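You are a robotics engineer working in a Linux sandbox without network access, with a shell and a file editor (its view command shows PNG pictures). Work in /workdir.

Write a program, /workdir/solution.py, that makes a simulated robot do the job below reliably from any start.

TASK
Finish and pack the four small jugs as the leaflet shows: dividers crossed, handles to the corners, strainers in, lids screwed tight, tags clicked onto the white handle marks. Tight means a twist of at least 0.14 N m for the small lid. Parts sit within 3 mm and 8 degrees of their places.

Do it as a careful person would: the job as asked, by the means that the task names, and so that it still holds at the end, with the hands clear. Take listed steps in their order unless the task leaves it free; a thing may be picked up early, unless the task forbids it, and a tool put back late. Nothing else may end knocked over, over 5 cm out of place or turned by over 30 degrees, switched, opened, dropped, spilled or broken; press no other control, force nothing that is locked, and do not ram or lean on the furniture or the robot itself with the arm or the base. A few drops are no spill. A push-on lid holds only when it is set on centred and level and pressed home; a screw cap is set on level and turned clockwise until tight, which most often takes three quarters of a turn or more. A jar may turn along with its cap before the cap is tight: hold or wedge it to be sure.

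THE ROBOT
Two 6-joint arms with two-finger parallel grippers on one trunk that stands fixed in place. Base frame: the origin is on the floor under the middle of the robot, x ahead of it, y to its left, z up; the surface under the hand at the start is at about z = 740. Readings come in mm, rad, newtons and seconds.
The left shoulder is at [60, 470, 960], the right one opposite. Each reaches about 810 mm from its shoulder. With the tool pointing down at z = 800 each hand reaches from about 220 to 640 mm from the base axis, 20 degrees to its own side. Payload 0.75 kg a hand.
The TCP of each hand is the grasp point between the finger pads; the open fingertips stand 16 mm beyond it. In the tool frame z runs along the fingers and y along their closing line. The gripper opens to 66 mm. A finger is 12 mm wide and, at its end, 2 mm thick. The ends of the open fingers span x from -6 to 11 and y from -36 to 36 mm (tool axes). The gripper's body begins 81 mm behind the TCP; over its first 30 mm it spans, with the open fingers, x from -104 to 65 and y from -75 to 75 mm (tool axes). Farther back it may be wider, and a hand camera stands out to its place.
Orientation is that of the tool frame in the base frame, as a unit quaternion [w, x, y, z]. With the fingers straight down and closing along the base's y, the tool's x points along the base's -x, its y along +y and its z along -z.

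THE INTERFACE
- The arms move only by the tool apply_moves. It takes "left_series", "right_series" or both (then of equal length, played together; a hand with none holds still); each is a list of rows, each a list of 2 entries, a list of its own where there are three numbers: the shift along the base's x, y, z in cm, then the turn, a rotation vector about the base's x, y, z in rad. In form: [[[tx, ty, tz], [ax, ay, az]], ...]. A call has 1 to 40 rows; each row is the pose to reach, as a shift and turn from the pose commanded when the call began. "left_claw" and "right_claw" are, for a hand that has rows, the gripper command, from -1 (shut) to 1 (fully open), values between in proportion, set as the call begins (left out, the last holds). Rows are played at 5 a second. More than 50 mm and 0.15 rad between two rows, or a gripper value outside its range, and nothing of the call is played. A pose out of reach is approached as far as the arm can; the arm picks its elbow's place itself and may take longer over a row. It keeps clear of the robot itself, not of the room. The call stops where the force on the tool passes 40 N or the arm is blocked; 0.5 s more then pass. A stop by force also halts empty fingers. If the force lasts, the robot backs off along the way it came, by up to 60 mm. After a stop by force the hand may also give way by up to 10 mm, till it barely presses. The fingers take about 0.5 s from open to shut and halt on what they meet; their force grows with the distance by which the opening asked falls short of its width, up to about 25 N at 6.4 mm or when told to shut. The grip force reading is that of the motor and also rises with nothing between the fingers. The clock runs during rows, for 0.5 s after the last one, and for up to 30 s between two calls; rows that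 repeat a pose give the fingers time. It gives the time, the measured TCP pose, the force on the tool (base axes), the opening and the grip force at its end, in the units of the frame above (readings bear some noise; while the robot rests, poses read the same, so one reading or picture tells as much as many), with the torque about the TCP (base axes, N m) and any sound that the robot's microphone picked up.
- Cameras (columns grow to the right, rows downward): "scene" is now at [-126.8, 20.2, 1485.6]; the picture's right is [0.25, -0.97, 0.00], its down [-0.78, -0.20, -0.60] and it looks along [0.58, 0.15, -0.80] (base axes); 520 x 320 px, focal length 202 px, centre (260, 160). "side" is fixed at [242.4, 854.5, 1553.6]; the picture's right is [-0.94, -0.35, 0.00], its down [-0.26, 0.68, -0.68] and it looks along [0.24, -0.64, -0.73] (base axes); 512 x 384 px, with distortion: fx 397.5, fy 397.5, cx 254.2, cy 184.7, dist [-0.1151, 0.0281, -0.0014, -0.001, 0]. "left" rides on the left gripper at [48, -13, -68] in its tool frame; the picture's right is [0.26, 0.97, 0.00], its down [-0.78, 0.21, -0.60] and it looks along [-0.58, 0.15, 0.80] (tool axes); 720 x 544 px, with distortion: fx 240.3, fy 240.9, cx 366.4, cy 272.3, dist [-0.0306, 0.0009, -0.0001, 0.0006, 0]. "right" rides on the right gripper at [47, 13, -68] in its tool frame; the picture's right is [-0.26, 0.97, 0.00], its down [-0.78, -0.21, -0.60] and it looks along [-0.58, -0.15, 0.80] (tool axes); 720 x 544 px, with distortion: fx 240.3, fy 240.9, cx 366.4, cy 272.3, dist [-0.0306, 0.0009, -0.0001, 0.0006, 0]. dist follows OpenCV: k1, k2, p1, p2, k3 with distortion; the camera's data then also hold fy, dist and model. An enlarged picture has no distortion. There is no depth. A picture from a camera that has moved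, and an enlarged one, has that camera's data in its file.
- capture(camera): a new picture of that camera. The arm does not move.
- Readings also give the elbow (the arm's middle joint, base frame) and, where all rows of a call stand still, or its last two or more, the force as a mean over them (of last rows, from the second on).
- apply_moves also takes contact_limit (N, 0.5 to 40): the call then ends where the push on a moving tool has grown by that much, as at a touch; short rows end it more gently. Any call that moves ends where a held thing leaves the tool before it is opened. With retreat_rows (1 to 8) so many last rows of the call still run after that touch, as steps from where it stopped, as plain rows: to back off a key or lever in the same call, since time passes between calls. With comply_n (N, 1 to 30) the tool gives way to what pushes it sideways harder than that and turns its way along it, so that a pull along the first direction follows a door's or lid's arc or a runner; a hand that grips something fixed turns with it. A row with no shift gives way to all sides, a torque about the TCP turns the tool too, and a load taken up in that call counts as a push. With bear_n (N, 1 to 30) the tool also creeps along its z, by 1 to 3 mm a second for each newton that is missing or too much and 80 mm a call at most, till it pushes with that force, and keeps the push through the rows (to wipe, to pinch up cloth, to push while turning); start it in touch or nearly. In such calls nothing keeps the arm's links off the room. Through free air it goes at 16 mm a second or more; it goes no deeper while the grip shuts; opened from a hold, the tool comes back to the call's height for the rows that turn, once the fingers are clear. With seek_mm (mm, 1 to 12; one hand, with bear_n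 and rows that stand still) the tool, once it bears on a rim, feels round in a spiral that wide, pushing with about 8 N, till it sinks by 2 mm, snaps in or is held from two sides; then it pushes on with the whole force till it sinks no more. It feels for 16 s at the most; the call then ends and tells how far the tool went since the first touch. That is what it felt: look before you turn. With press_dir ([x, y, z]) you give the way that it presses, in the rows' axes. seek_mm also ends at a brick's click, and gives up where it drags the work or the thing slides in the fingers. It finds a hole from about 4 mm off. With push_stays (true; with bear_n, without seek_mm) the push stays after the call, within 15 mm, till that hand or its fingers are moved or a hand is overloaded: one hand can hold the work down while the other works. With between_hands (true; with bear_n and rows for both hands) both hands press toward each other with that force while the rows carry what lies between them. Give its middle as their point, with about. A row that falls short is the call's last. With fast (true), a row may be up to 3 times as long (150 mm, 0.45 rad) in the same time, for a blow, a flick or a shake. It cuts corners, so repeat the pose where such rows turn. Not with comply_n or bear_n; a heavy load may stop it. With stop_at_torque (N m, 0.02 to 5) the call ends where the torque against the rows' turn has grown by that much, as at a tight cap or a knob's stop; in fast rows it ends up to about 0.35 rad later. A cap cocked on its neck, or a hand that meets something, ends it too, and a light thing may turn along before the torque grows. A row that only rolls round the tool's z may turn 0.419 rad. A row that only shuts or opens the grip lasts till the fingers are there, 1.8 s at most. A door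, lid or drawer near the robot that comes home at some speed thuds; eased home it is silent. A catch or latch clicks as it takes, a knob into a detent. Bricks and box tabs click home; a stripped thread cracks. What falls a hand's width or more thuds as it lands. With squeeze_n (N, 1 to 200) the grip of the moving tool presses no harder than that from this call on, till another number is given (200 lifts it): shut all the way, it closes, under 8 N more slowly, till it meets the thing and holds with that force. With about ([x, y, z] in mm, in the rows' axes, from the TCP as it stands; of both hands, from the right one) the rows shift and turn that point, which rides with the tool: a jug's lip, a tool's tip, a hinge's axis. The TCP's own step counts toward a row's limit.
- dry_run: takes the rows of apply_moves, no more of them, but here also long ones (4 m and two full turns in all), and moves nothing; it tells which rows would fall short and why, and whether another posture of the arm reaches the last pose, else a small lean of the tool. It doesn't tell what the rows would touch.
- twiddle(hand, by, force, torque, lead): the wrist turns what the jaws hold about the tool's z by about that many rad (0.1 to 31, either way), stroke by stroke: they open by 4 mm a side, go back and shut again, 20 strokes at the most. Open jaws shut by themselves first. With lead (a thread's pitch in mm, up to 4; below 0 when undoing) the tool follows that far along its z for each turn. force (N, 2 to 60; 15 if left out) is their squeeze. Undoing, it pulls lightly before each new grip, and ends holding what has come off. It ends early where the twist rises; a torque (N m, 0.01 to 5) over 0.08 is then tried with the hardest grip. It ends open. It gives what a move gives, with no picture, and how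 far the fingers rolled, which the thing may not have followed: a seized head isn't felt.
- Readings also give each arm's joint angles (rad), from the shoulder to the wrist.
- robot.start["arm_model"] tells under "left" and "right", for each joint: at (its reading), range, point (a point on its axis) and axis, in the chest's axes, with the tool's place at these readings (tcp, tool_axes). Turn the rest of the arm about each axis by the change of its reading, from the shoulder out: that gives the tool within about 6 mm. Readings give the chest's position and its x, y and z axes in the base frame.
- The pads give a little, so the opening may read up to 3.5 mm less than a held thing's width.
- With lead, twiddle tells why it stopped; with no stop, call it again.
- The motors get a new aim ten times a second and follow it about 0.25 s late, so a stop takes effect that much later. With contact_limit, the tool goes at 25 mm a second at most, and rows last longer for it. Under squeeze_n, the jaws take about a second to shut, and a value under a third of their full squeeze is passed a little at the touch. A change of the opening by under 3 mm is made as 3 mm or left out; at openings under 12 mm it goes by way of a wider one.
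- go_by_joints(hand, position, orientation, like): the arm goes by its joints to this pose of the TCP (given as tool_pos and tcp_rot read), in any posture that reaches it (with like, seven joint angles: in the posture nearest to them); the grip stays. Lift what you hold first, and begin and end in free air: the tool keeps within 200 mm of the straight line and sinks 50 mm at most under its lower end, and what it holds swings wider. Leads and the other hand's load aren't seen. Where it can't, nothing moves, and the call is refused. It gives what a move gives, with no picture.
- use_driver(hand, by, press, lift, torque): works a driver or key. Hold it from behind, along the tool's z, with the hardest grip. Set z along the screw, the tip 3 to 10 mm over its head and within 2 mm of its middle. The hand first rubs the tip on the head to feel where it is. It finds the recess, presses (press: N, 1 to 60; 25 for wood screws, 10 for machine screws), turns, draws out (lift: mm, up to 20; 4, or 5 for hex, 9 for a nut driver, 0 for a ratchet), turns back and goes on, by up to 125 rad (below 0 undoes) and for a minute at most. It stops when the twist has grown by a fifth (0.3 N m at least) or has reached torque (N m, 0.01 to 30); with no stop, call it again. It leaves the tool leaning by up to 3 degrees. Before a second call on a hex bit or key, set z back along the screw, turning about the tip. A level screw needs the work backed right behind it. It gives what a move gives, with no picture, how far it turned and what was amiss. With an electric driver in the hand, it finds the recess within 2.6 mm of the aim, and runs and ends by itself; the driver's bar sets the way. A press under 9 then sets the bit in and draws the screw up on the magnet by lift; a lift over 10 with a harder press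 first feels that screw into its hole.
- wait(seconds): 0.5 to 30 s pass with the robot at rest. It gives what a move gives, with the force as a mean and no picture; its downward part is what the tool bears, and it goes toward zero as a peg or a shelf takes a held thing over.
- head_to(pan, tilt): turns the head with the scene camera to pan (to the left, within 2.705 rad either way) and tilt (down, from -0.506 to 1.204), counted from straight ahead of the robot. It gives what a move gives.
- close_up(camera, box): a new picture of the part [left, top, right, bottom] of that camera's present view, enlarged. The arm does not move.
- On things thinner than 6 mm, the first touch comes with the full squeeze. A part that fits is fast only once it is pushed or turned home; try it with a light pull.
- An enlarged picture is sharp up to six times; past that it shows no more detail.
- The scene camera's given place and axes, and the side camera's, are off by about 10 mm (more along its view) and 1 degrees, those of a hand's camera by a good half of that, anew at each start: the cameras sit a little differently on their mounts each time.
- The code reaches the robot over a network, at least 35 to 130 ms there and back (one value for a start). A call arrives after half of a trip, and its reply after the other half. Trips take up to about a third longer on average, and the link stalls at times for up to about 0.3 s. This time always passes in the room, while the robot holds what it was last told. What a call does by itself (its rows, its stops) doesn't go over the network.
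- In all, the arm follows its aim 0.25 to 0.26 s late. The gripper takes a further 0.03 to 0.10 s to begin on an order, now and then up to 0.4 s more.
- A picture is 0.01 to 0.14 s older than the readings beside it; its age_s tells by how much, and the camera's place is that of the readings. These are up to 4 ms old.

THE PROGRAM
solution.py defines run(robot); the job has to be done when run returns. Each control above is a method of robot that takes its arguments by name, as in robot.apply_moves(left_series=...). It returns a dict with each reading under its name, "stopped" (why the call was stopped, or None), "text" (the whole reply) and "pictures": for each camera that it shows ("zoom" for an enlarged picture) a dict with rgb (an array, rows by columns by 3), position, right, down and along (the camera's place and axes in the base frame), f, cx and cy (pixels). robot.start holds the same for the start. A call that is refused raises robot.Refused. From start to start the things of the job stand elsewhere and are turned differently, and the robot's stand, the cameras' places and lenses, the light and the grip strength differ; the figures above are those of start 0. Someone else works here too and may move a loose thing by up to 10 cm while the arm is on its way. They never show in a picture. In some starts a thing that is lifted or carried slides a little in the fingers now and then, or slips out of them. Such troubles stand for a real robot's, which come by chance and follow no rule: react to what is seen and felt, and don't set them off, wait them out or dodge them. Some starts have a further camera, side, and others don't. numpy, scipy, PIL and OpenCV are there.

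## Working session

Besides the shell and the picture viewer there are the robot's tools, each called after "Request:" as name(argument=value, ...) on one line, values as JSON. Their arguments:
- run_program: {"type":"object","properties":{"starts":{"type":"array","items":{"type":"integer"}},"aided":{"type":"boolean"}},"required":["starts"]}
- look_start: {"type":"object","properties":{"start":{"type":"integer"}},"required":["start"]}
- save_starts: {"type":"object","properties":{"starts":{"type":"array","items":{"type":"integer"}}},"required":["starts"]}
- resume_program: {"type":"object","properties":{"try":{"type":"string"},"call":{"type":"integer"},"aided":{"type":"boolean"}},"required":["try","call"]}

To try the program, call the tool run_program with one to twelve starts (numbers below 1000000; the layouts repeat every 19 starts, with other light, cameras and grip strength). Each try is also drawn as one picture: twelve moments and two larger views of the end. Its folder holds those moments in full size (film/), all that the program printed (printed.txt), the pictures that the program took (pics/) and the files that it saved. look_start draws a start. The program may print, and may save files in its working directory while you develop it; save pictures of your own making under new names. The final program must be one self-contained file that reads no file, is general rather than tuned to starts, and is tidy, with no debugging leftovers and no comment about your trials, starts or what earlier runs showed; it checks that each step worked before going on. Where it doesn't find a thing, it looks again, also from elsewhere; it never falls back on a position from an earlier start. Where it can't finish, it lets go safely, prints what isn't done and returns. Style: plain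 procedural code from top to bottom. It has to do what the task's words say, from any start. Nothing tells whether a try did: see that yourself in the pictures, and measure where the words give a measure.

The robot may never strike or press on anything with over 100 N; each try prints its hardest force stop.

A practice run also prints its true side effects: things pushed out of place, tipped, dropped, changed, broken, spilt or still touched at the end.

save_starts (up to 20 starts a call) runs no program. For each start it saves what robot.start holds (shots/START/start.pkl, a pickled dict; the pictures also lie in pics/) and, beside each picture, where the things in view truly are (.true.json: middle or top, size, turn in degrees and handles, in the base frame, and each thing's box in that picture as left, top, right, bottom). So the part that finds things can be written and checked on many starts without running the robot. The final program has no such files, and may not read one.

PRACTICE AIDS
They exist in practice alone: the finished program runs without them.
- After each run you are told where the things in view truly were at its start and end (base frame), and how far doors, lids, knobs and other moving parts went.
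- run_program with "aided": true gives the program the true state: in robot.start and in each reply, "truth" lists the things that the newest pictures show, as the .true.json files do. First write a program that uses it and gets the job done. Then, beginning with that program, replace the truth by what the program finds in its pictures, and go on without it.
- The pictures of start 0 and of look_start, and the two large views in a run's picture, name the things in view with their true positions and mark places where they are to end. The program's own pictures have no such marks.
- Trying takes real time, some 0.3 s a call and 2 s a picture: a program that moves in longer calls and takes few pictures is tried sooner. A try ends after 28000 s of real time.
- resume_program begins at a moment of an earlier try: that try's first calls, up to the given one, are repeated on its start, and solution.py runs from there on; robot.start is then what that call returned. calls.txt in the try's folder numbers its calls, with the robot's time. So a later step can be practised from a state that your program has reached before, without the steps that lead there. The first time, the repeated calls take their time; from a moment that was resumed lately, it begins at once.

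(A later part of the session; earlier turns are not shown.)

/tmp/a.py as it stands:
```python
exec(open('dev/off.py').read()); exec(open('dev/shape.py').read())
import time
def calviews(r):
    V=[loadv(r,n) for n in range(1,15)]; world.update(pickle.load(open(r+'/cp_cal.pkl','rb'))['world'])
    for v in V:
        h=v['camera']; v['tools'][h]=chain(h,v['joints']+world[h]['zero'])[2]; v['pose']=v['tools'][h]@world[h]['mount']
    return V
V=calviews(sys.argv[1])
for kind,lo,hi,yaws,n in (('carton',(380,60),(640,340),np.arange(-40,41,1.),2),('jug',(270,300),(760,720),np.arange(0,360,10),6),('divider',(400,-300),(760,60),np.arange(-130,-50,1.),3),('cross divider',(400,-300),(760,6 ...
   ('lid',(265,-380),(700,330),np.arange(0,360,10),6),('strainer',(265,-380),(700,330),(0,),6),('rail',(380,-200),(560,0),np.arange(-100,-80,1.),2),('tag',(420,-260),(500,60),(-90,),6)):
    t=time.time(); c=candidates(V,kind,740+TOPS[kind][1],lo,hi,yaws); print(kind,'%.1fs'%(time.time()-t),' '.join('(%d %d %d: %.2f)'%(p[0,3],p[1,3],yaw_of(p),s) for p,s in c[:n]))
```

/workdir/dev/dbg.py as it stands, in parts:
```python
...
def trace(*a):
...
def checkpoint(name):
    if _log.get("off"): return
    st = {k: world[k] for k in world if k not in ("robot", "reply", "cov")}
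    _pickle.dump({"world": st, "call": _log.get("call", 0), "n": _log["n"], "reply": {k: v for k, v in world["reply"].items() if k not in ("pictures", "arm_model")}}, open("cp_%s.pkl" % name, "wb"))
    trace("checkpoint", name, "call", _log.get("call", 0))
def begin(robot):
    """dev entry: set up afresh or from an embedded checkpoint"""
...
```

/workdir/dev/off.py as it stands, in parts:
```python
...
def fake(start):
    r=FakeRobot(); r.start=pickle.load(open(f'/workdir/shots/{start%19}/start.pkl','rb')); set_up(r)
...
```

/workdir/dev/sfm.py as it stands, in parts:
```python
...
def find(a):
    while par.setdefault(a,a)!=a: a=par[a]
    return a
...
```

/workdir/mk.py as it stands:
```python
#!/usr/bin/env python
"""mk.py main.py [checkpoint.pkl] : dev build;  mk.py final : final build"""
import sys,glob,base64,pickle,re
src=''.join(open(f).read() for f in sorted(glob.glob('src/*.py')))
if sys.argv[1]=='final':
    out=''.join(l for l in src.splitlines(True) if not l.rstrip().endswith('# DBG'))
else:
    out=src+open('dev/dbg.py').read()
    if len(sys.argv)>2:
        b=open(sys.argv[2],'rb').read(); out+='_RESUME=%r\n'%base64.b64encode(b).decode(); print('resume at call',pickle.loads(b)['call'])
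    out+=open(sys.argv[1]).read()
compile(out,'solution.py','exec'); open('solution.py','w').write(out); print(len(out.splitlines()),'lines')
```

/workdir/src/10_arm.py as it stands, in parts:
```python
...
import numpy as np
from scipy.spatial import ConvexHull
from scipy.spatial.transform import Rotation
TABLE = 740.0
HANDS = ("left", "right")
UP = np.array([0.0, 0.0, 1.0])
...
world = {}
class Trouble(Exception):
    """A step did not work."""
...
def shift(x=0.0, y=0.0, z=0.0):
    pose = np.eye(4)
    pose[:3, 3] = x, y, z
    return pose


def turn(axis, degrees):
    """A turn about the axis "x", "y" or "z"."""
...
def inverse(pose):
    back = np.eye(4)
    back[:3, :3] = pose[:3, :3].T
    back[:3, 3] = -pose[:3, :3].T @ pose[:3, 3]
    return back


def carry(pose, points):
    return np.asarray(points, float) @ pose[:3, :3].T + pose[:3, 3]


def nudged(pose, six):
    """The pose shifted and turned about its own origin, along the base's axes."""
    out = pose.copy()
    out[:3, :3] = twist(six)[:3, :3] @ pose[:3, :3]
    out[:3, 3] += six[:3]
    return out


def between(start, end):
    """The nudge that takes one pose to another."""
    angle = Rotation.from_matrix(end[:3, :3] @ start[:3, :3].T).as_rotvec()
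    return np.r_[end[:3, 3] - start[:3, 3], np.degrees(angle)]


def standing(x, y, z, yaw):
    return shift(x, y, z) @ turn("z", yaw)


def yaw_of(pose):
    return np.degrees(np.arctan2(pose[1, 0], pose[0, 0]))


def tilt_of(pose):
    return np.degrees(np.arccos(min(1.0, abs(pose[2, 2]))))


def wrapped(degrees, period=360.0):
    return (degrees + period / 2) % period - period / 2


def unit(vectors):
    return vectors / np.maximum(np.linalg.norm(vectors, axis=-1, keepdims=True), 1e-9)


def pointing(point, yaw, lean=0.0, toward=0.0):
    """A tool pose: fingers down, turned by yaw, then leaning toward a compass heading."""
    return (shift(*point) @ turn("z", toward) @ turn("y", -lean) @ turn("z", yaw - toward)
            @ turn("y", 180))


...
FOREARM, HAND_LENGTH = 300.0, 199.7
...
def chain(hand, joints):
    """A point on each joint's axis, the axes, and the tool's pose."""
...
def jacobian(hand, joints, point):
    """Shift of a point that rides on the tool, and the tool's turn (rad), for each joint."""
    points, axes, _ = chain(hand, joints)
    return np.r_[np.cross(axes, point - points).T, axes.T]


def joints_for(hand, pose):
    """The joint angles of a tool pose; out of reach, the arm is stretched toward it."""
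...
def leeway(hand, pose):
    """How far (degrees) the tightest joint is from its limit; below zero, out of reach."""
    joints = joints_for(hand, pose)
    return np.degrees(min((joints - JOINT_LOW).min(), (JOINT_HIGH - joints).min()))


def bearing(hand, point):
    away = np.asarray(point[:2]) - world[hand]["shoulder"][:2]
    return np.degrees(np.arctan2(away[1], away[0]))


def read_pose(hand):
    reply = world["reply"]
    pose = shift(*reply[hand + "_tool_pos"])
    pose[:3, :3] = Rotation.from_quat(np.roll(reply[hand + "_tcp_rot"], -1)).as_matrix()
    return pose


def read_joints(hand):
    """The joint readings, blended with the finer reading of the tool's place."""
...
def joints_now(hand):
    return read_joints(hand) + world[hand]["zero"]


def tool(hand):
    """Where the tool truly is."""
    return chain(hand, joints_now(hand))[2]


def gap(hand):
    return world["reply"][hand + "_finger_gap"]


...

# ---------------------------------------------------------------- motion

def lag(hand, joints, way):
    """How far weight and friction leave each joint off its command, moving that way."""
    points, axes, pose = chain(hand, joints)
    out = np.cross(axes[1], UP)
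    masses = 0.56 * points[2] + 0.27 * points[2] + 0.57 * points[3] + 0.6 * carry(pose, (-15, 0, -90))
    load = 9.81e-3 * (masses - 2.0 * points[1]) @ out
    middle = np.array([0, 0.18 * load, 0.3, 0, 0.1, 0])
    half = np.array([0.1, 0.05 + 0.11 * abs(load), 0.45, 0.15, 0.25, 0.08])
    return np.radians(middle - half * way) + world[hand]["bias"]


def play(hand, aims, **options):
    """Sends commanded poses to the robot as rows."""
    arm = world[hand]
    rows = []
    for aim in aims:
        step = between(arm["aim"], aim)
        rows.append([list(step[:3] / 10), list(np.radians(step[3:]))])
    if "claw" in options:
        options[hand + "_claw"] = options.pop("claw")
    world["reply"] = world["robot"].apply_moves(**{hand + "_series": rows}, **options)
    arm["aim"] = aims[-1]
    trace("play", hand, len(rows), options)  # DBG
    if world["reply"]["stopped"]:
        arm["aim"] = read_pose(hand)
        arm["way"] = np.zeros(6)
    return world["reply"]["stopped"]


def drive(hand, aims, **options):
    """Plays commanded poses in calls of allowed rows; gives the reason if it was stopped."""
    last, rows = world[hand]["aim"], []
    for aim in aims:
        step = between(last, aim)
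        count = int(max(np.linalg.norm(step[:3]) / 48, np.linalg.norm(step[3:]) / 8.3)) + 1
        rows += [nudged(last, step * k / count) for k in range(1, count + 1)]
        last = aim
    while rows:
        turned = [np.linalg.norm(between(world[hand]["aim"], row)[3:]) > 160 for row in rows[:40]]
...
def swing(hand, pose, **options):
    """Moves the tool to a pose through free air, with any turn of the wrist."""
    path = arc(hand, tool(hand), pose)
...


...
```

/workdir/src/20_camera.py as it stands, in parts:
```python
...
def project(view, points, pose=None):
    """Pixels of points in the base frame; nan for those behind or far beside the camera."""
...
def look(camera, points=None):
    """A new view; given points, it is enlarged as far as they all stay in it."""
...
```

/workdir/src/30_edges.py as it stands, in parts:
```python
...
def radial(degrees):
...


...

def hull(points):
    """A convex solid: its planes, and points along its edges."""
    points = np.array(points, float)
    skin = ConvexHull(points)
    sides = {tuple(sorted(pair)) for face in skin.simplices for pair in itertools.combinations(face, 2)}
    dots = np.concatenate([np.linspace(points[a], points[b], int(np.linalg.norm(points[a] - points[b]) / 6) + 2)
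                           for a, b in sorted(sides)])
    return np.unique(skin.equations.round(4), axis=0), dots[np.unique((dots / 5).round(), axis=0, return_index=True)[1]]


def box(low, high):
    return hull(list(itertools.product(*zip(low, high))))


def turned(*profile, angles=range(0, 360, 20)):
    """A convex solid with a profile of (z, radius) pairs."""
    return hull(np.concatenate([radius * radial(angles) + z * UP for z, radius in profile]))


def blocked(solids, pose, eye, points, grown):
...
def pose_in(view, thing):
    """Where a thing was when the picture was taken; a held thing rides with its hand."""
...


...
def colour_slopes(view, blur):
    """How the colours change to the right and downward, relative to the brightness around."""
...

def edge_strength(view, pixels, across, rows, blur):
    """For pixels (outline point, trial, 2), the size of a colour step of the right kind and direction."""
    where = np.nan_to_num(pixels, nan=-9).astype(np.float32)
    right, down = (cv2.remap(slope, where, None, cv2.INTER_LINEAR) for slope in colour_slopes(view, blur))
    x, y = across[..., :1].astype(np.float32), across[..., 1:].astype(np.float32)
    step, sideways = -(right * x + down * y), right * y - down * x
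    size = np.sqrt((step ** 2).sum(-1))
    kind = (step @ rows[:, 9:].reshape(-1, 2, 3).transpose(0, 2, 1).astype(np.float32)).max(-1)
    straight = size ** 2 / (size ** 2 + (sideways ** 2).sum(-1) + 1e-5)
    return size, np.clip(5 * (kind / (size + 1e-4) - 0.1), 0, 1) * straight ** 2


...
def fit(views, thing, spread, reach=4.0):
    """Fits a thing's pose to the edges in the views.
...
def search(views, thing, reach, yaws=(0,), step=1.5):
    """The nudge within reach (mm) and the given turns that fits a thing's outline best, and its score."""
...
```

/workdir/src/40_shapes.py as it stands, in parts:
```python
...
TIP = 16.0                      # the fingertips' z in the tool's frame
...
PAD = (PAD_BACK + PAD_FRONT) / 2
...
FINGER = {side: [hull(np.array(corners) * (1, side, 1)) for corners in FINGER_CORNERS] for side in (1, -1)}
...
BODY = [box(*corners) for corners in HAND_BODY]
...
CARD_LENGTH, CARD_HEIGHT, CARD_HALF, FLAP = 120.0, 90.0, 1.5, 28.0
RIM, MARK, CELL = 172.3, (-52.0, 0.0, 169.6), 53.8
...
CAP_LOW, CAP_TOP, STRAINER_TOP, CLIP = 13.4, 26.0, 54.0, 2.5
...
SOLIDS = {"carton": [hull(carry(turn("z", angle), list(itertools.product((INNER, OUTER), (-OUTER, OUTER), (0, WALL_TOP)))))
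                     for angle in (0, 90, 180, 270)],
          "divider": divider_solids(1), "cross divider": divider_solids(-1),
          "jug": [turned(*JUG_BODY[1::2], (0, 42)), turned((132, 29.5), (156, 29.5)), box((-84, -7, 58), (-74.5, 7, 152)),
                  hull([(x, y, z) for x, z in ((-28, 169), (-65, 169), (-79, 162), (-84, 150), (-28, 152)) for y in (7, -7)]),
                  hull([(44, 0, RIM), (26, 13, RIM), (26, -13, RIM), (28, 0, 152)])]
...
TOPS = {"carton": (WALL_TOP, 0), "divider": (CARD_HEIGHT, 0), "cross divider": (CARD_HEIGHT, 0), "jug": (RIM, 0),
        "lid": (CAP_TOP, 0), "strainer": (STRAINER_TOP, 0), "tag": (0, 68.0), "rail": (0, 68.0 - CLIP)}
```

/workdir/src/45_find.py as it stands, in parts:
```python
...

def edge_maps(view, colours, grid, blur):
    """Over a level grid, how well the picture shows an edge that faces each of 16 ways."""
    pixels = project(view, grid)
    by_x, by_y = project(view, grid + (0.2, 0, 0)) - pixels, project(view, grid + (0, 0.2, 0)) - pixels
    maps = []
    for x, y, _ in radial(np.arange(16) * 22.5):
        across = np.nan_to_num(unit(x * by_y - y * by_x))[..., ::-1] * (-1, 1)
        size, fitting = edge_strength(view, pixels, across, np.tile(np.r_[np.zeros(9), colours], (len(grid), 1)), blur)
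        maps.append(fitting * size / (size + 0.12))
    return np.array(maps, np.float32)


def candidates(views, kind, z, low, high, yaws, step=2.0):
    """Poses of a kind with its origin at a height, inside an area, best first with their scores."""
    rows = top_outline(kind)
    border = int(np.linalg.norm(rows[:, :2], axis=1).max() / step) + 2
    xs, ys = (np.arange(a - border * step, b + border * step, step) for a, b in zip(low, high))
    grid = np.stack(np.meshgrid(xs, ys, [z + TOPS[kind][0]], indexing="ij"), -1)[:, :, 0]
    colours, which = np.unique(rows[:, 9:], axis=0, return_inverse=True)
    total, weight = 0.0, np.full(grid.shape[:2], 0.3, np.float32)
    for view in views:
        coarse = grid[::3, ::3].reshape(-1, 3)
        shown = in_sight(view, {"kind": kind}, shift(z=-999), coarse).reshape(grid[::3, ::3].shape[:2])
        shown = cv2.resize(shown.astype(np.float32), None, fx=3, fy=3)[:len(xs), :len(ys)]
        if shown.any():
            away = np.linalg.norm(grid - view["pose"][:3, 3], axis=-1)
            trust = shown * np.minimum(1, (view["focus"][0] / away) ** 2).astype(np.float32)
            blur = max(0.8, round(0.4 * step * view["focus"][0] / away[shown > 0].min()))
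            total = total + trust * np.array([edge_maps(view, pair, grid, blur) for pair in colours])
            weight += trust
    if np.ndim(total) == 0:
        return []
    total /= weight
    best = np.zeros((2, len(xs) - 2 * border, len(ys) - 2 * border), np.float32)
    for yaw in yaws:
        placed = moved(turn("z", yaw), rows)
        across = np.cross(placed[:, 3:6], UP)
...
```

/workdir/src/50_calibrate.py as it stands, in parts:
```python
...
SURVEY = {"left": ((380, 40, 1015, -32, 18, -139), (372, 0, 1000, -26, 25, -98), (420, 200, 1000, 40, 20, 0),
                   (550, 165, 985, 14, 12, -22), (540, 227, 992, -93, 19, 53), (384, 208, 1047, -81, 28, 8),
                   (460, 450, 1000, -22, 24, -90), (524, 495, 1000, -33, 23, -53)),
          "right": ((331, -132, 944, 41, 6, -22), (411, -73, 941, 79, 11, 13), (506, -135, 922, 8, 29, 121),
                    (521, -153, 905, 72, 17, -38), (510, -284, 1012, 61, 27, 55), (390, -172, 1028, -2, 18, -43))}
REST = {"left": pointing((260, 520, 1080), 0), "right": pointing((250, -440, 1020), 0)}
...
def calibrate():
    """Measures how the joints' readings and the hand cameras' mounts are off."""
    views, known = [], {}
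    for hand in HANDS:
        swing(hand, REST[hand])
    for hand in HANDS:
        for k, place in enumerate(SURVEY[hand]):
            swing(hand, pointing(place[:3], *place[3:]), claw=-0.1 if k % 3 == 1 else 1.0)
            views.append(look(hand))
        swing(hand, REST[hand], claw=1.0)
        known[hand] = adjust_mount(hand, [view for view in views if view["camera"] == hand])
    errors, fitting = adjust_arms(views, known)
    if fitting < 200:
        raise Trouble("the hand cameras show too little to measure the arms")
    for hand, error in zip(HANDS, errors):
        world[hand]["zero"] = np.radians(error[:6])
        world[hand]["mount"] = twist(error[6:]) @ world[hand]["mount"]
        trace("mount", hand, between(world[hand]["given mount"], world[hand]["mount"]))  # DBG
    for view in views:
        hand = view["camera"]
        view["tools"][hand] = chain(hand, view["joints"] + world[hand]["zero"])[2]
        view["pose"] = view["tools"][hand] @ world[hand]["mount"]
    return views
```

```bash
cd /workdir && python - <<'E'
p='src/10_arm.py'; s=open(p).read()
s=s.replace("from scipy.spatial import ConvexHull","from scipy.spatial import ConvexHull, cKDTree")
a=s.index('# ---------------------------------------------------------------- motion')
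s=s[:a]+'''# ---------------------------------------------------------------- motion

def friction(hand, joints):
    """The middle and half width (rad) of the band in which each joint rests off its command."""
    points, axes, pose = chain(hand, joints)
    out = np.cross(axes[1], UP)
    masses = 0.83 * points[2] + 0.57 * points[3] + 0.6 * carry(pose, (-15, 0, -90))
    load = 9.81e-3 * (masses - 2.0 * points[1]) @ out
    middle = np.radians([0, 0.18 * load, 0.3, 0, 0.1, 0]) + world[hand]["bias"]
    return middle, np.radians([0.1, 0.05 + 0.11 * abs(load), 0.45, 0.15, 0.25, 0.08])


def command(hand, joints, way):
    """The commanded pose that brings the joints to these angles; way: where in its band each one is."""
    middle, half = friction(hand, joints)
    return chain(hand, joints - world[hand]["zero"] - middle + half * way)[2]


def learn(hand, moved):
    """Sets the friction bands to what the readings show; moved: each joint's last move."""
    arm = world[hand]
    middle, half = friction(hand, joints_now(hand))
    lag = read_joints(hand) - joints_for(hand, arm["aim"])
    arm["way"] = np.where(np.abs(moved) > np.radians(0.12), np.sign(moved), np.clip((middle - lag) / half, -1, 1))
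    arm["bias"] += lag - middle + half * arm["way"]


def play(hand, aims, **options):
    """Sends commanded poses to the robot as rows."""
    arm = world[hand]
    rows = []
    for aim in aims:
        step = between(arm["aim"], aim)
        rows.append([list(step[:3] / 10), list(np.radians(step[3:]))])
    if "claw" in options:
        options[hand + "_claw"] = options.pop("claw")
    world["reply"] = world["robot"].apply_moves(**{hand + "_series": rows}, **options)
    arm["aim"] = aims[-1]
    trace("play", hand, len(rows), options)  # DBG
    if world["reply"]["stopped"]:
        arm["aim"] = read_pose(hand)
        arm["way"], arm["bias"] = np.zeros(6), np.zeros(6)
    return world["reply"]["stopped"]


def drive(hand, aims, **options):
    """Plays commanded poses in calls of allowed rows; gives the reason if it was stopped."""
    last, rows = world[hand]["aim"], []
    for aim in aims:
        step = between(last, aim)
        count = int(max(np.linalg.norm(step[:3]) / 48, np.linalg.norm(step[3:]) / 8.3)) + 1
        rows += [nudged(last, step * k / count) for k in range(1, count + 1)]
        last = aim
    for _ in range(len(rows)):
        far = [np.linalg.norm(between(world[hand]["aim"], row)[3:]) > 160 for row in rows[:40]]
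        count = far.index(True) if any(far) else len(far)
        stopped = play(hand, rows[:count], **options)
        rows = rows[count:]
        if stopped or not rows:
            return stopped


def follow(hand, poses, **options):
    """Takes the tool through free air along poses, with commands that make up for weight and friction."""
    last, way, aims = joints_now(hand), world[hand]["way"], []
    run = np.zeros(6)
    for pose in poses:
        joints = joints_for(hand, pose)
        if joints[2] < np.radians(18):
            raise Trouble("a place is out of the %s hand's reach" % hand)
        run = np.where((joints - last) * run >= 0, run, 0) + joints - last
        way = np.clip(way + (joints - last) / np.radians(0.25), -1, 1)
        aims.append(command(hand, joints, way))
        last = joints
    stopped = drive(hand, aims + aims[-1:], **options)
    if stopped:
        raise Trouble("the %s arm was stopped: %s" % (hand, stopped))
    learn(hand, run * (np.abs(run) > np.radians(0.7)))


def line(start, end, step=25.0):
    """Tool poses along the straight way between two poses."""
    way = between(start, end)
    count = int(max(np.linalg.norm(way[:3]) / step, np.linalg.norm(way[3:]) / min(7, step / 2))) + 1
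    return [nudged(start, way * k / count) for k in range(1, count + 1)]


def arc(hand, start, end):
    """Tool poses between two poses: the wrist goes straight, and the tool turns about the vertical."""
    joints = np.degrees(joints_for(hand, end) - joints_for(hand, start))
    whole = end[:3, :3] @ start[:3, :3].T
    yaw = np.degrees(np.arctan2(whole[1, 0] - whole[0, 1], whole[0, 0] + whole[1, 1]))
    yaw = joints[0] - joints[5] + wrapped(yaw - joints[0] + joints[5])
    lean = between(start, turn("z", -yaw) @ end)[3:]
    first, last = (carry(pose, (0, 0, -HAND_LENGTH)) for pose in (start, end))
    count = int(max(np.linalg.norm(last - first) / 30, (abs(yaw) + np.linalg.norm(lean)) / 7)) + 1
    poses = []
    for share in np.linspace(0, 1, count + 1)[1:]:
        pose = turn("z", share * yaw) @ nudged(start, np.r_[0, 0, 0, share * lean])
        pose[:3, 3] = first + share * (last - first) + HAND_LENGTH * pose[:3, 2]
        poses.append(pose)
    return poses


def go(hand, pose, step=25.0, **options):
    follow(hand, line(tool(hand), pose, step), **options)


def servo(hand, pose, point=(0, 0, 0), rows=2):
    """One fine step toward a pose; the wrist stands in for small reversals of the shoulder and elbow."""
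    arm, joints = world[hand], joints_now(hand)
    change = joints_for(hand, pose) - joints
    slope = jacobian(hand, joints, carry(pose, point)) * np.array([1, 1, 0.25, 50, 50, 50])[:, None]
    free, wanted = np.ones(6, bool), slope @ change
    for _ in range(2):
        free &= ~((change * arm["way"] < 0) & (np.abs(change) < np.radians([0, 0.7, 0.9, 0, 0, 0])))
        change = np.zeros(6)
        change[free] = np.linalg.lstsq(slope[:, free], wanted, rcond=None)[0]
    change *= np.abs(change) > np.radians(0.02)
    way = np.where(change * arm["way"] < 0.4 * np.abs(change), 0.4 * np.sign(change), arm["way"])
    stopped = drive(hand, line(arm["aim"], command(hand, joints + change, way), 8) + [command(hand, joints + change, way)] * (rows - 1))
    if stopped:
        raise Trouble("the %s arm was stopped: %s" % (hand, stopped))
    learn(hand, joints_now(hand) - joints)
    miss = between(tool(hand) @ shift(*point), pose @ shift(*point))
    trace("servo", "miss", miss, "asked", np.degrees(change), "got", np.degrees(joints_now(hand) - joints), "way", arm["way"])  # DBG
    return miss


def settle(hand, pose, within=0.7, point=(0, 0, 0), tries=8):
    """Corrects the arm till a point of the tool is sideways within so many mm of where the pose has it."""
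    for _ in range(tries):
        miss = between(tool(hand) @ shift(*point), pose @ shift(*point))
        if np.hypot(*miss[:2]) < within and abs(miss[2]) < 5 and np.linalg.norm(miss[3:]) < 1.5:
            return True
        servo(hand, shift(z=max(0, -miss[2] - 1) * 0) @ pose, point)
    return False


def grip(hand, opening, **options):
    """Sets the fingers to an opening (mm) while the arm holds still."""
    play(hand, [world[hand]["aim"]] * 4, claw=np.clip(opening / 33 - 1, -1, 1), **options)
    return gap(hand)
'''
s=s.replace("shift(z=max(0, -miss[2] - 1) * 0) @ pose","pose")
open(p,'w').write(s)

p='src/30_edges.py'; s=open(p).read()
a=s.index('def hull(points)'); b=s.index('def box(')
s=s[:a]+'''def hull(points):
    """A convex solid: its planes, and the corners of its faces."""
    skin = ConvexHull(np.array(points, float))
    return np.unique(skin.equations.round(4), axis=0), skin.points[skin.simplices]


def dotted(solids, spacing):
    """Points all over the surfaces of solids."""
    faces = np.concatenate([solid[1] for solid in solids])
    dots = [faces.reshape(-1, 3)]
    for face in faces:
        count = int(1.5 * np.linalg.norm(face - np.roll(face, 1, 0), axis=1).max() / spacing) + 1
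        a, b = np.array(np.triu_indices(count + 1)) / count
        dots.append(np.c_[a, b - a, 1 - b] @ face)
    dots = np.concatenate(dots)
    return dots[np.unique((dots / spacing).round() @ (1, 1e3, 1e6), return_index=True)[1]]


'''+s[b:]
s=s.replace('''def edge_strength(view, pixels, across, rows, blur):
    """For pixels (outline point, trial, 2), the size of a colour step of the right kind and direction."""
    where = np.nan_to_num(pixels, nan=-9).astype(np.float32)
    right, down = (cv2.remap(slope, where, None, cv2.INTER_LINEAR) for slope in colour_slopes(view, blur))
''','''def slopes_at(view, pixels, blur):
    where = np.nan_to_num(pixels, nan=-9).astype(np.float32)
    return [cv2.remap(slope, where, None, cv2.INTER_LINEAR) for slope in colour_slopes(view, blur)]


def edge_strength(view, pixels, across, rows, blur):
    """For pixels (outline point, trial, 2), the size of a colour step of the right kind and direction."""
    right, down = slopes_at(view, pixels, blur)
''')
open(p,'w').write(s)

p='src/45_find.py'; s=open(p).read()
a=s.index('def edge_maps'); b=s.index('def candidates')
s=s[:a]+'''def edge_maps(view, colours, grid, blur):
    """Over a level grid, how well the picture shows an edge of each pair of colours that faces each of 16 ways."""
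    pixels = project(view, grid)
    right, down = slopes_at(view, pixels, blur)
    by_x, by_y = (np.nan_to_num(np.gradient(pixels, axis=axis)).astype(np.float32) for axis in (0, 1))
    both = np.einsum("ijk,ijk->ij", right, right) + np.einsum("ijk,ijk->ij", down, down) + 1e-5
    maps = np.zeros((len(colours), 16, *both.shape), np.float32)
    for way, (x, y, _) in enumerate(radial(np.arange(8) * 22.5).astype(np.float32)):
        along = unit(x * by_y - y * by_x)
        step = right * along[..., 1:] - down * along[..., :1]
        size = np.sqrt(np.einsum("ijk,ijk->ij", step, step))
        strength = (size ** 2 / both) ** 2 * size / (size + 0.12)
        for k, pair in enumerate(colours.astype(np.float32)):
            first, second = step @ pair[:3] / (size + 1e-4), step @ pair[3:] / (size + 1e-4)
            maps[k, way] = strength * np.clip(5 * np.maximum(first, second) - 0.5, 0, 1)
            maps[k, way + 8] = strength * np.clip(-5 * np.minimum(first, second) - 0.5, 0, 1)
    return maps


'''+s[b:]
s=s.replace("total = total + trust * np.array([edge_maps(view, pair, grid, blur) for pair in colours])","total = total + trust * edge_maps(view, colours, grid, blur)")
s=s.replace("if shown.any():","if shown.mean() > 0.08:")
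open(p,'w').write(s)

p='src/50_calibrate.py'; s=open(p).read()
s=s.replace("(460, 450, 1000, -22, 24, -90), (524, 495, 1000, -33, 23, -53)),","(460, 450, 1000, -22, 24, -90), (524, 495, 1000, -33, 23, -53), (420, 540, 1060, 5, 5, 0)),")
s=s.replace("swing(hand, REST[hand])","follow(hand, arc(hand, tool(hand), REST[hand]))").replace("swing(hand, REST[hand], claw=1.0)","follow(hand, arc(hand, tool(hand), REST[hand]), claw=1.0)")
s=s.replace("swing(hand, pointing(place[:3], *place[3:]), claw=-0.1 if k % 3 == 1 else 1.0)","follow(hand, arc(hand, tool(hand), pointing(place[:3], *place[3:])), claw=-0.1 if k % 3 == 1 else 1.0)")
open(p,'w').write(s)
E
timeout 400 python /tmp/a.py runs/008_start0
cat > /tmp/b.py <<'E'
exec(open('dev/off.py').read()); exec(open('dev/shape.py').read())
for st in (0,7):
  fake(st)
  for h in HANDS:
    last=tool(h)
    for P in [REST[h]]+[pointing(p[:3],*p[3:]) for p in SURVEY[h]]+[REST[h]]:
        A=arc(h,last,P); print(h,len(A),'%.0f'%min(leeway(h,a) for a in A),'%.0f'%min(a[2,3] for a in A),end=' | '); last=P
    print()
E
timeout 100 python /tmp/b.py
```

```text
carton 2.4s (488 194 0: 0.58) (488 238 0: 0.32)
jug 1.5s (586 424 19: 0.50) (654 578 -10: 0.48) (404 410 0: 0.45) (644 630 130: 0.24) (486 392 -159: 0.24) (694 544 -70: 0.24)
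divider 1.4s (532 -92 -90: 0.58) (616 -78 -98: 0.40) (532 -46 -90: 0.36)
cross divider 1.2s (616 -76 -98: 0.51) (532 -92 -90: 0.46) (532 -140 -90: 0.37)
lid 1.5s (313 -50 30: 0.46) (313 40 39: 0.45) (313 -138 39: 0.43) (311 -274 39: 0.38) (451 -36 -89: 0.17) (451 6 90: 0.17)
strainer 1.2s (403 -58 0: 0.73) (407 -132 0: 0.72) (511 -262 0: 0.67) (403 26 0: 0.65) (681 82 0: 0.28) (685 112 0: 0.26)
rail 0.8s (456 -98 -90: 0.66) (456 -144 -90: 0.58)
tag 0.1s (458 -124 -90: 0.43) (460 -16 -90: 0.42) (458 -70 -90: 0.42) (456 -178 -90: 0.39) (446 -14 -90: 0.20) (442 -124 -90: 0.15)
left 12 27 1062 | left 16 12 1015 | left 4 19 1000 | left 12 37 999 | left 6 18 985 | left 20 18 981 | left 8 31 997 | left 16 39 997 | left 4 42 998 | left 9 37 1006 | left 5 27 1064 | 
right 12 29 1020 | right 12 39 944 | right 7 36 941 | right 16 21 918 | right 16 21 899 | right 9 29 913 | right 12 33 1013 | right 11 36 1020 | 
left 13 27 1057 | left 16 12 1015 | left 4 19 1000 | left 12 37 999 | left 6 18 985 | left 20 18 981 | left 8 31 997 | left 16 39 997 | left 4 42 998 | left 9 37 1006 | left 5 27 1064 | 
right 12 37 1007 | right 12 39 944 | right 7 36 941 | right 16 21 918 | right 16 21 899 | right 9 29 913 | right 12 33 1013 | right 11 36 1020 | 
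```

```bash
cd /workdir && cat > src/55_space.py <<'E'


# ---------------------------------------------------------------- room to move

DOTS = {kind: dotted(solids, 4) for kind, solids in SOLIDS.items()}
LOAD_DOTS = {kind: dotted(solids, 8) for kind, solids in SOLIDS.items()}
FINGER_DOTS, BODY_DOTS = dotted(FINGER[1], 5), dotted(BODY, 12)
ROOMY = 30.0


def things(*kinds):
    return [thing for thing in world["things"] if thing["kind"] in kinds]


def rests_on(thing, support):
    return thing is not None and (thing is support or rests_on(thing["on"], support))


def other_hand(hand):
    return HANDS[1 - HANDS.index(hand)]


def hand_dots(hand, pose, opening):
    """Balls (x, y, z, radius) that make up a hand and its forearm."""
    finger = FINGER_DOTS + (0, opening / 2, 0)
    elbow, wrist = chain(hand, joints_for(hand, pose))[0][2:4]
    parts = ((carry(pose, np.r_[finger, finger * (1, -1, 1)]), 0), (carry(pose, BODY_DOTS), 3),
             (np.linspace(elbow, wrist, 12), 40))
    return np.concatenate([np.c_[dots, np.full(len(dots), radius)] for dots, radius in parts])


def obstacles(hand, *skipped):
    """What a hand has to keep clear of: the things that it doesn't hold, and the other hand."""
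    dots = [carry(thing["pose"], DOTS[thing["kind"]]) for thing in world["things"]
            if not any(thing is one for one in skipped + (world[hand]["held"],))]
    other = other_hand(hand)
    dots.append(hand_dots(other, tool(other), gap(other))[:, :3])
    return cKDTree(np.concatenate(dots), balanced_tree=False, compact_nodes=False)


def clearance(tree, balls):
    near = tree.query(balls[:, :3], distance_upper_bound=ROOMY + 40)[0]
    return min(ROOMY, (np.minimum(near, balls[:, 2] - TABLE) - balls[:, 3]).min())


def room(hand, pose, opening, tree):
    """The clearance of a hand at a pose, along with what it holds."""
    balls, held = hand_dots(hand, pose, opening), world[hand]["held"]
    if held:
        dots = carry(pose @ held["grasp"], LOAD_DOTS[held["kind"]])
        balls = np.r_[balls, np.c_[dots, np.zeros(len(dots))]]
    return clearance(tree, balls)


def within_reach(hand, pose, inward=0.0):
    """A pose, drawn toward the shoulder as far as is needed to reach it."""
    back = -radial(bearing(hand, carry(pose, (0, 0, -HAND_LENGTH))))[0]
    for distance in np.arange(inward, inward + 200, 4):
        if leeway(hand, shift(*distance * back) @ pose) > 0:
            break
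    return shift(*distance * back) @ pose


def route(hand, goal, opening):
    """Tool poses that lead to a goal clear of everything: up, across and down."""
    start, tree = tool(hand), obstacles(hand)
    ends = [(pose[:3, 3], room(hand, pose, opening, tree)) for pose in (start, goal)]
    lowest = min(start[2, 3], goal[2, 3])
    for inward, rise in itertools.product((0, 100), (0, 30, 60, 100, 140, 180, 220, 260, 300)):
        up, over = (within_reach(hand, shift(z=max(0, lowest + rise - pose[2, 3])) @ pose, inward) for pose in (start, goal))
        poses = line(start, up) + arc(hand, up, over) + [over] + line(over, goal, 20)
        joints = np.degrees([joints_for(hand, pose) for pose in poses])
        if np.abs(np.diff(joints, axis=0)).max() > 40 or min(leeway(hand, pose) for pose in poses) < -3:
            continue
        if all(room(hand, pose, opening, tree) >= min(20, *(free - 2 + 0.25 * np.linalg.norm(pose[:3, 3] - place) for place, free in ends))
               for pose in poses[::-1]):
            trace("route", hand, inward, rise, len(poses), [free for _, free in ends])  # DBG
            return poses
    raise Trouble("the %s hand finds no free way" % hand)


def travel(hand, goal, opening=None):
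    """Takes the tool to a pose round whatever is in the way, setting the fingers' opening as it goes."""
    if opening is None:
        follow(hand, route(hand, goal, gap(hand)))
    else:
        follow(hand, route(hand, goal, max(opening, gap(hand))), claw=opening / 33 - 1)


def rest(hand):
    if np.linalg.norm(between(tool(hand), REST[hand])[:3]) > 30:
        travel(hand, REST[hand])
E
cat > src/58_locate.py <<'E'


# ---------------------------------------------------------------- keeping track of the things

ROUND = np.arange(0, 360, 10)
# For each kind: how many there are, the turns that are searched, and the least score of a find.
STOCK = {"carton": (1, np.arange(-45, 45, 1), 0.3), "divider": (1, np.arange(-180, 0, 1), 0.3),
         "cross divider": (1, np.arange(-180, 0, 1), 0.3), "jug": (4, ROUND, 0.28), "lid": (4, ROUND, 0.25),
         "strainer": (4, (0,), 0.4), "rail": (1, np.arange(-110, -70, 1), 0.3), "tag": (4, (-90,), 0.22)}
WORKTOP = np.array([(260, -400), (780, 740)])
LOOKOUTS = {"left": ((420, 560, 1060, 20, 5, 20), (560, 560, 1060, 0, 12, 0), (480, 330, 1080, -30, 10, -30),
                     (380, 120, 1020, -50, 15, -50)),
            "right": ((380, -280, 960, 10, 0, 0), (400, -60, 960, 50, 8, 50), (560, -240, 980, 20, 12, 20),
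                      (560, -110, 980, 40, 20, 40))}


def relocate(thing, pose):
    """Gives a thing a new pose; what rests on it goes along."""
    change = pose @ inverse(thing["pose"])
    for other in world["things"]:
        if rests_on(other, thing):
            other["pose"] = change @ other["pose"]


def unclaimed(found, kind, but=None):
    """Those of the candidates that are good enough, and not where another thing of the sort is known to be."""
    sort = ("divider", "cross divider") if "divider" in kind else (kind,)
    taken = [thing["pose"][:2, 3] for thing in things(*sort) if thing is not but]
    return [pose for pose, score in found
            if score > STOCK[kind][2] and all(np.linalg.norm(pose[:2, 3] - place) > 25 for place in taken)]


def take_stock(views):
    """Finds all things of the job; where some are missing, it looks again from elsewhere."""
    for attempt in range(3):
        for kind, (count, yaws, _) in STOCK.items():
            area = WORKTOP
            if kind == "tag":
                area = [rail["pose"][:2, 3] + ((-20, -140), (20, 140)) for rail in things("rail")]
                area = area[0] if area else None
            if len(things(kind)) < count and area is not None:
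                found = candidates(views, kind, TABLE + TOPS[kind][1], *area, yaws)
                trace("found", kind, *["(%d %d %d: %.2f)" % (p[0, 3], p[1, 3], yaw_of(p), s) for p, s in found[:count + 2]])  # DBG
                for pose in unclaimed(found, kind)[:count - len(things(kind))]:
                    world["things"].append({"kind": kind, "pose": pose, "on": None})
        missing = [kind for kind in STOCK if len(things(kind)) < STOCK[kind][0]]
        if not missing:
            return
        views = []
        for hand in HANDS:
            for place in LOOKOUTS[hand]:
                lookout = within_reach(hand, pointing(place[:3], *place[3:]), 50 * attempt)
                follow(hand, arc(hand, tool(hand), lookout))
                views.append(look(hand))
            follow(hand, arc(hand, tool(hand), REST[hand]))
    raise Trouble("not found: " + ", ".join(missing))


def bounds(thing, pose, margin):
    dots = LOAD_DOTS[thing["kind"]]
    return carry(pose, list(itertools.product(*zip(dots.min(0) - margin, dots.max(0) + margin))))


def match(view, thing, reach, yaws):
    """Moves a standing thing to where a view shows it, if that is within reach (mm)."""
    before = thing["pose"]
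    step = 1.5 if reach > 4 else 1.0
    thing["pose"] = nudged(before, search([view], thing, reach, yaws, step)[0])
    nudge, _, found = fit([view], thing, (3, 3, 2, 0.15, 0.15, 3), 2.5)
    pose, thing["pose"] = nudged(thing["pose"], nudge), before
    if found > 0.45:
        relocate(thing, standing(*pose[:3, 3], yaw_of(pose)))
    trace("match", thing["kind"], pose[:3, 3], float(yaw_of(pose)), "by", between(before, pose), "found", float(found))  # DBG
    return found > 0.45


def spot(hand, thing, reach=8.0):
    """Takes a close look at a standing thing; tells whether it is near where it was thought to be."""
    yaws = {"jug": (-8, -4, 0, 4, 8), "lid": (-12, -6, 0, 6, 12), "strainer": (0,), "tag": (0,)}.get(thing["kind"], (-1.5, -0.7, 0, 0.7, 1.5))
    return match(look(hand, bounds(thing, thing["pose"], reach)), thing, reach, yaws)


def find_again(hand, thing):
    """Searches for a thing that has been moved, first from here and then from other places."""
    kind, place = thing["kind"], thing["pose"][:3, 3].copy()
    z = TABLE + TOPS[kind][1]
    for k in range(6):
        if k:
            heading = bearing(hand, place) + (0, 0, 40, -40, 0, 60)[k]
            above = (place[0], place[1], max(z + TOPS[kind][0] + 130 + 15 * k, 960))
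            travel(hand, within_reach(hand, pointing(above, heading, 10, heading)))
        view = look(hand)
        found = candidates([view], kind, z, place[:2] - 130 - 25 * k, place[:2] + 130 + 25 * k, STOCK[kind][1])
        trace("found", kind, *["(%d %d %d: %.2f)" % (p[0, 3], p[1, 3], yaw_of(p), s) for p, s in found[:5]])  # DBG
        before = thing["pose"]
        for pose in unclaimed(found, kind, thing)[:2]:
            relocate(thing, pose)
            if match(view, thing, 4, (0,)):
                return
            relocate(thing, before)
    raise Trouble("a %s is not to be found" % kind)


def in_place(hand, thing, within=3.0):
    """Looks for a thing; tells whether it was within so many mm of where it was thought to be."""
    before = thing["pose"]
    if not spot(hand, thing):
        find_again(hand, thing)
    return np.linalg.norm((thing["pose"] - before)[:2, 3]) < within


def check_hold(hand):
    """Measures how the held thing sits in the fingers."""
    thing = world[hand]["held"]
    view = look(hand, bounds(thing, tool(hand) @ thing["grasp"], 5))
    for _ in range(2):
        pose = pose_in(view, thing)
        nudge, _, found = fit([view], thing, (2, 2, 2, 3, 3, 3), 3.5)
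        thing["grasp"] = inverse(view["tools"][hand]) @ nudged(pose, nudge)
    thing["pose"] = tool(hand) @ thing["grasp"]
    trace("hold", thing["kind"], "pose", thing["pose"][:3, 3], float(yaw_of(thing["pose"])), "tilt", float(tilt_of(thing["pose"])), "found", float(found))  # DBG
    return found > 0.4
E
cat > src/60_grasp.py <<'E'


# ---------------------------------------------------------------- choosing grasps

# For each kind, its width between the fingers and the opening with which they come.
WIDTHS = {"carton": (4, 24), "divider": (3, 22), "cross divider": (3, 22), "jug": (59, 66), "lid": (59, 66),
          "strainer": (42.4, 56), "tag": (21.3, 35)}
HOVER = 55.0


def pinch(point, yaw, lean, depth):
    """The tool's pose that has a point between the pads, so far behind the tips."""
    return pointing(point, yaw, lean, yaw) @ shift(-PAD, 0, depth - TIP)


def grasps(kind):
    """The tool's poses for holding a kind, in its frame, each with a cost."""
    leans = (0, 8, -8, 16, -16, 24, 32)
    if "divider" in kind:
        flap = 1 if kind == "divider" else -1
        spots = [((x * end, 0, CARD_HEIGHT - 8), 0, x / 30) for x in (28, 50, 75, 98) for end in (1, -1)]
        spots += [((end * (CARD_LENGTH - CARD_HALF), end * flap * 17, CARD_HEIGHT - 8), 90, 4) for end in (1, -1)]
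        depth = 12
    elif kind == "jug":
        spots, depth = [((0, 0, RIM - 10), yaw, abs(yaw) / 20) for yaw in (0, 15, -15, 30, -30)], 12
    elif kind == "lid":
        spots, depth = [((0, 0, 20), yaw, abs(yaw) / 40) for yaw in (0, 20, -20, 40, -40)], 3.5
    elif kind == "strainer":
        spots, depth = [((0, 0, STRAINER_TOP - 1), yaw, 0) for yaw in range(0, 180, 20)], 7
    else:
        spots, depth = [((0, 0, -5), 0, 0)], 4
    return [(pinch(point, yaw + flip, lean, depth), cost + abs(lean) / 10)
            for point, yaw, cost in spots for flip in (0, 180) for lean in leans]


def reach_cost(hand, pose, rise=HOVER):
    """How awkward a pose is for the arm, also when raised; infinite where it is out of reach."""
    spare = min(leeway(hand, pose), leeway(hand, shift(z=0.5 * rise) @ pose))
    return np.inf if spare < 0 else max(0, 16 - spare) / 6


def room_cost(hand, pose, opening, tree):
    free = min(clearance(tree, hand_dots(hand, shift(z=z) @ pose, opening)) for z in (0, 25))
    return np.inf if free < 3.5 else max(0, 14 - free) / 3


def cheapest(options, further):
    """The best of (cost, ...) options, with a further cost that is only worked out where it can matter."""
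    best, lowest = None, np.inf
    for option in sorted(options, key=lambda option: option[0])[:250]:
        if option[0] >= lowest:
            break
        total = option[0] + further(*option[1:])
        if total < lowest:
            best, lowest = option[1:], total
    return best


def best_grasp(hand, thing, start, goals, rise=HOVER):
    """The grasp with which a hand can take a thing from a pose to one of the goals, and that goal; or None."""
    width, opening = WIDTHS[thing["kind"]]
    tree, options = obstacles(hand, thing), []
    for grasp, cost in grasps(thing["kind"]):
        cost += reach_cost(hand, start @ grasp)
        if cost < np.inf:
            options += [(cost + reach_cost(hand, goal @ grasp, rise), grasp, goal) for goal in goals]
    return cheapest(options, lambda grasp, goal: room_cost(hand, start @ grasp, opening, tree)
                    + room_cost(hand, goal @ grasp, min(opening, width + 8), tree))


# ---------------------------------------------------------------- picking up and setting down

def above(hand, pose, height):
    return within_reach(hand, shift(z=height) @ pose)


def lower(hand, pose, point=(0, 0, 0), step=10.0, stalls=2):
    """Goes down to a pose in corrected steps till it is there or held up; gives the height that is left."""
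    for _ in range(25):
        height = tool(hand)[2, 3] - pose[2, 3]
        if height < 1.0 or not stalls:
            break
        down = min(step, height)
        servo(hand, shift(z=height - down) @ pose, point)
        if height - (tool(hand)[2, 3] - pose[2, 3]) < 0.35 * down and down > 2.5:
            stalls -= 1
    return tool(hand)[2, 3] - pose[2, 3]


def close_on(hand, thing, grasp):
    """Brings the fingers round a thing and shuts them; False if it was elsewhere or is not held."""
    width, opening = WIDTHS[thing["kind"]]
    sunk = TOPS[thing["kind"]][0] - carry(grasp, (PAD, 0, TIP))[2]
    travel(hand, above(hand, thing["pose"] @ grasp, sunk + HOVER), opening)
    if not in_place(hand, thing, 9):
        return False
    go(hand, above(hand, thing["pose"] @ grasp, sunk + 22), 15)
    settle(hand, shift(z=sunk + 14) @ thing["pose"] @ grasp, 1.5, tries=2)
    if not in_place(hand, thing, 4):
        return False
    settle(hand, shift(z=min(sunk + 10, tool(hand)[2, 3] - (thing["pose"] @ grasp)[2, 3])) @ thing["pose"] @ grasp, 1.2)
    if lower(hand, thing["pose"] @ grasp) < 4 and abs(grip(hand, 0) - width + 1.5) < 3.5:
        world[hand]["held"], thing["on"] = thing, None
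        thing["grasp"] = inverse(tool(hand)) @ thing["pose"]
        thing["grasp"] = shift(y=-carry(thing["grasp"], carry(grasp, (PAD, 0, TIP)))[1]) @ thing["grasp"]
        return True
    grip(hand, opening)
    go(hand, above(hand, tool(hand), sunk + HOVER), 15)
    return False


def let_go(hand, opening, rise):
    """Opens the fingers and draws them straight up."""
    thing = world[hand]["held"]
    if thing:
        thing["pose"] = tool(hand) @ thing["grasp"]
        thing["pose"] = standing(*thing["pose"][:3, 3], yaw_of(thing["pose"]))
    grip(hand, opening)
    world[hand]["held"] = None
    go(hand, above(hand, tool(hand), rise), 8)
E
cat > dev/e5.py <<'E'
def run(robot):
    begin(robot)
    take_stock(calibrate())
    checkpoint('stock')
    carton=things('carton')[0]; d=things('divider')[0]
    # servo trials in free air
    for hand,P in (('left',pointing((460,210,900),-90)),('left',pointing((514,156,940),-30)),('left',pointing((406,264,940),-30)),('right',pointing((400,-130,860),40))):
        travel(hand,shift(z=30)@P); trace('TRIAL',between(tool(hand),shift(z=30)@P))
        settle(hand,shift(z=22)@P); trace('LOWER'); lower(hand,P,step=6)
        if hand=='left' and P[0,3]==406: rest('left')
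    rest('right')
E
python mk.py dev/e5.py
```

```text
1416 lines
```

Request:
run_program(starts=[0,10])

```text
start 0: the program ran to its end; ended at 142 s after 69 calls; force stops 0; side effects: none; picture: runs/012_start0/film.png
truly, at the start (base frame, mm): display carton middle [489.0, 194.0, 790.0], turned -90.0 degrees; card divider middle [535.0, -90.0, 785.0], turned -90.0 degrees; card divider middle [618.0, -72.0, 785.0], turned -99.0 degrees; small jug middle [383.0, 412.0, 826.0], turned -2.0 degrees; tea strainer middle [404.0, 26.0, 767.0], turned -86.0 degrees; small jug middle [353.0, 533.0, 826.0], turned -5.0 degrees; tea strainer middle [407.0, -57.0, 767.0], turned -103.0 degrees; small jug middle [566.0, 418.0, 826.0], turned 19.0 degrees; tea strainer middle [412.0, -131.0, 767.0], turned -92.0 degrees; small jug middle [632.0, 583.0, 826.0], turned -9.0 degrees; tea strainer middle [515.0, -258.0, 767.0], turned -88.0 degrees; small lid middle [311.0, 36.0, 756.0], turned 38.0 degrees; clip tag middle [460.0, -14.0, 780.0], turned -90.0 degrees; small lid middle [311.0, -52.0, 756.0], turned 32.0 degrees; clip tag middle [460.0, -68.0, 780.0], turned -90.0 degrees; small lid middle [312.0, -141.0, 756.0], turned 43.0 degrees
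truly, at the end (base frame, mm): display carton middle [489.0, 194.0, 790.0], turned -90.0 degrees; card divider middle [535.0, -90.0, 785.0], turned -90.0 degrees; card divider middle [618.0, -72.0, 785.0], turned -99.0 degrees; small jug middle [383.0, 412.0, 826.0], turned -2.0 degrees; tea strainer middle [404.0, 26.0, 767.0], turned -86.0 degrees; small jug middle [353.0, 533.0, 826.0], turned -5.0 degrees; tea strainer middle [407.0, -57.0, 767.0], turned -103.0 degrees; small jug middle [566.0, 418.0, 826.0], turned 19.0 degrees; tea strainer middle [412.0, -131.0, 767.0], turned -92.0 degrees; small jug middle [632.0, 583.0, 826.0], turned -9.0 degrees; tea strainer middle [515.0, -258.0, 767.0], turned -88.0 degrees; small lid middle [311.0, 36.0, 756.0], turned 38.0 degrees; clip tag middle [460.0, -14.0, 780.0], turned -90.0 degrees; small lid middle [311.0, -52.0, 756.0], turned 32.0 degrees; clip tag middle [460.0, -68.0, 780.0], turned -90.0 degrees; small lid middle [312.0, -141.0, 756.0], turned 43.0 degrees

start 10: the program ran to its end; ended at 146 s after 68 calls; force stops 0; side effects: none; picture: runs/012_start10/film.png
truly, at the start (base frame, mm): 
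truly, at the end (base frame, mm):
```

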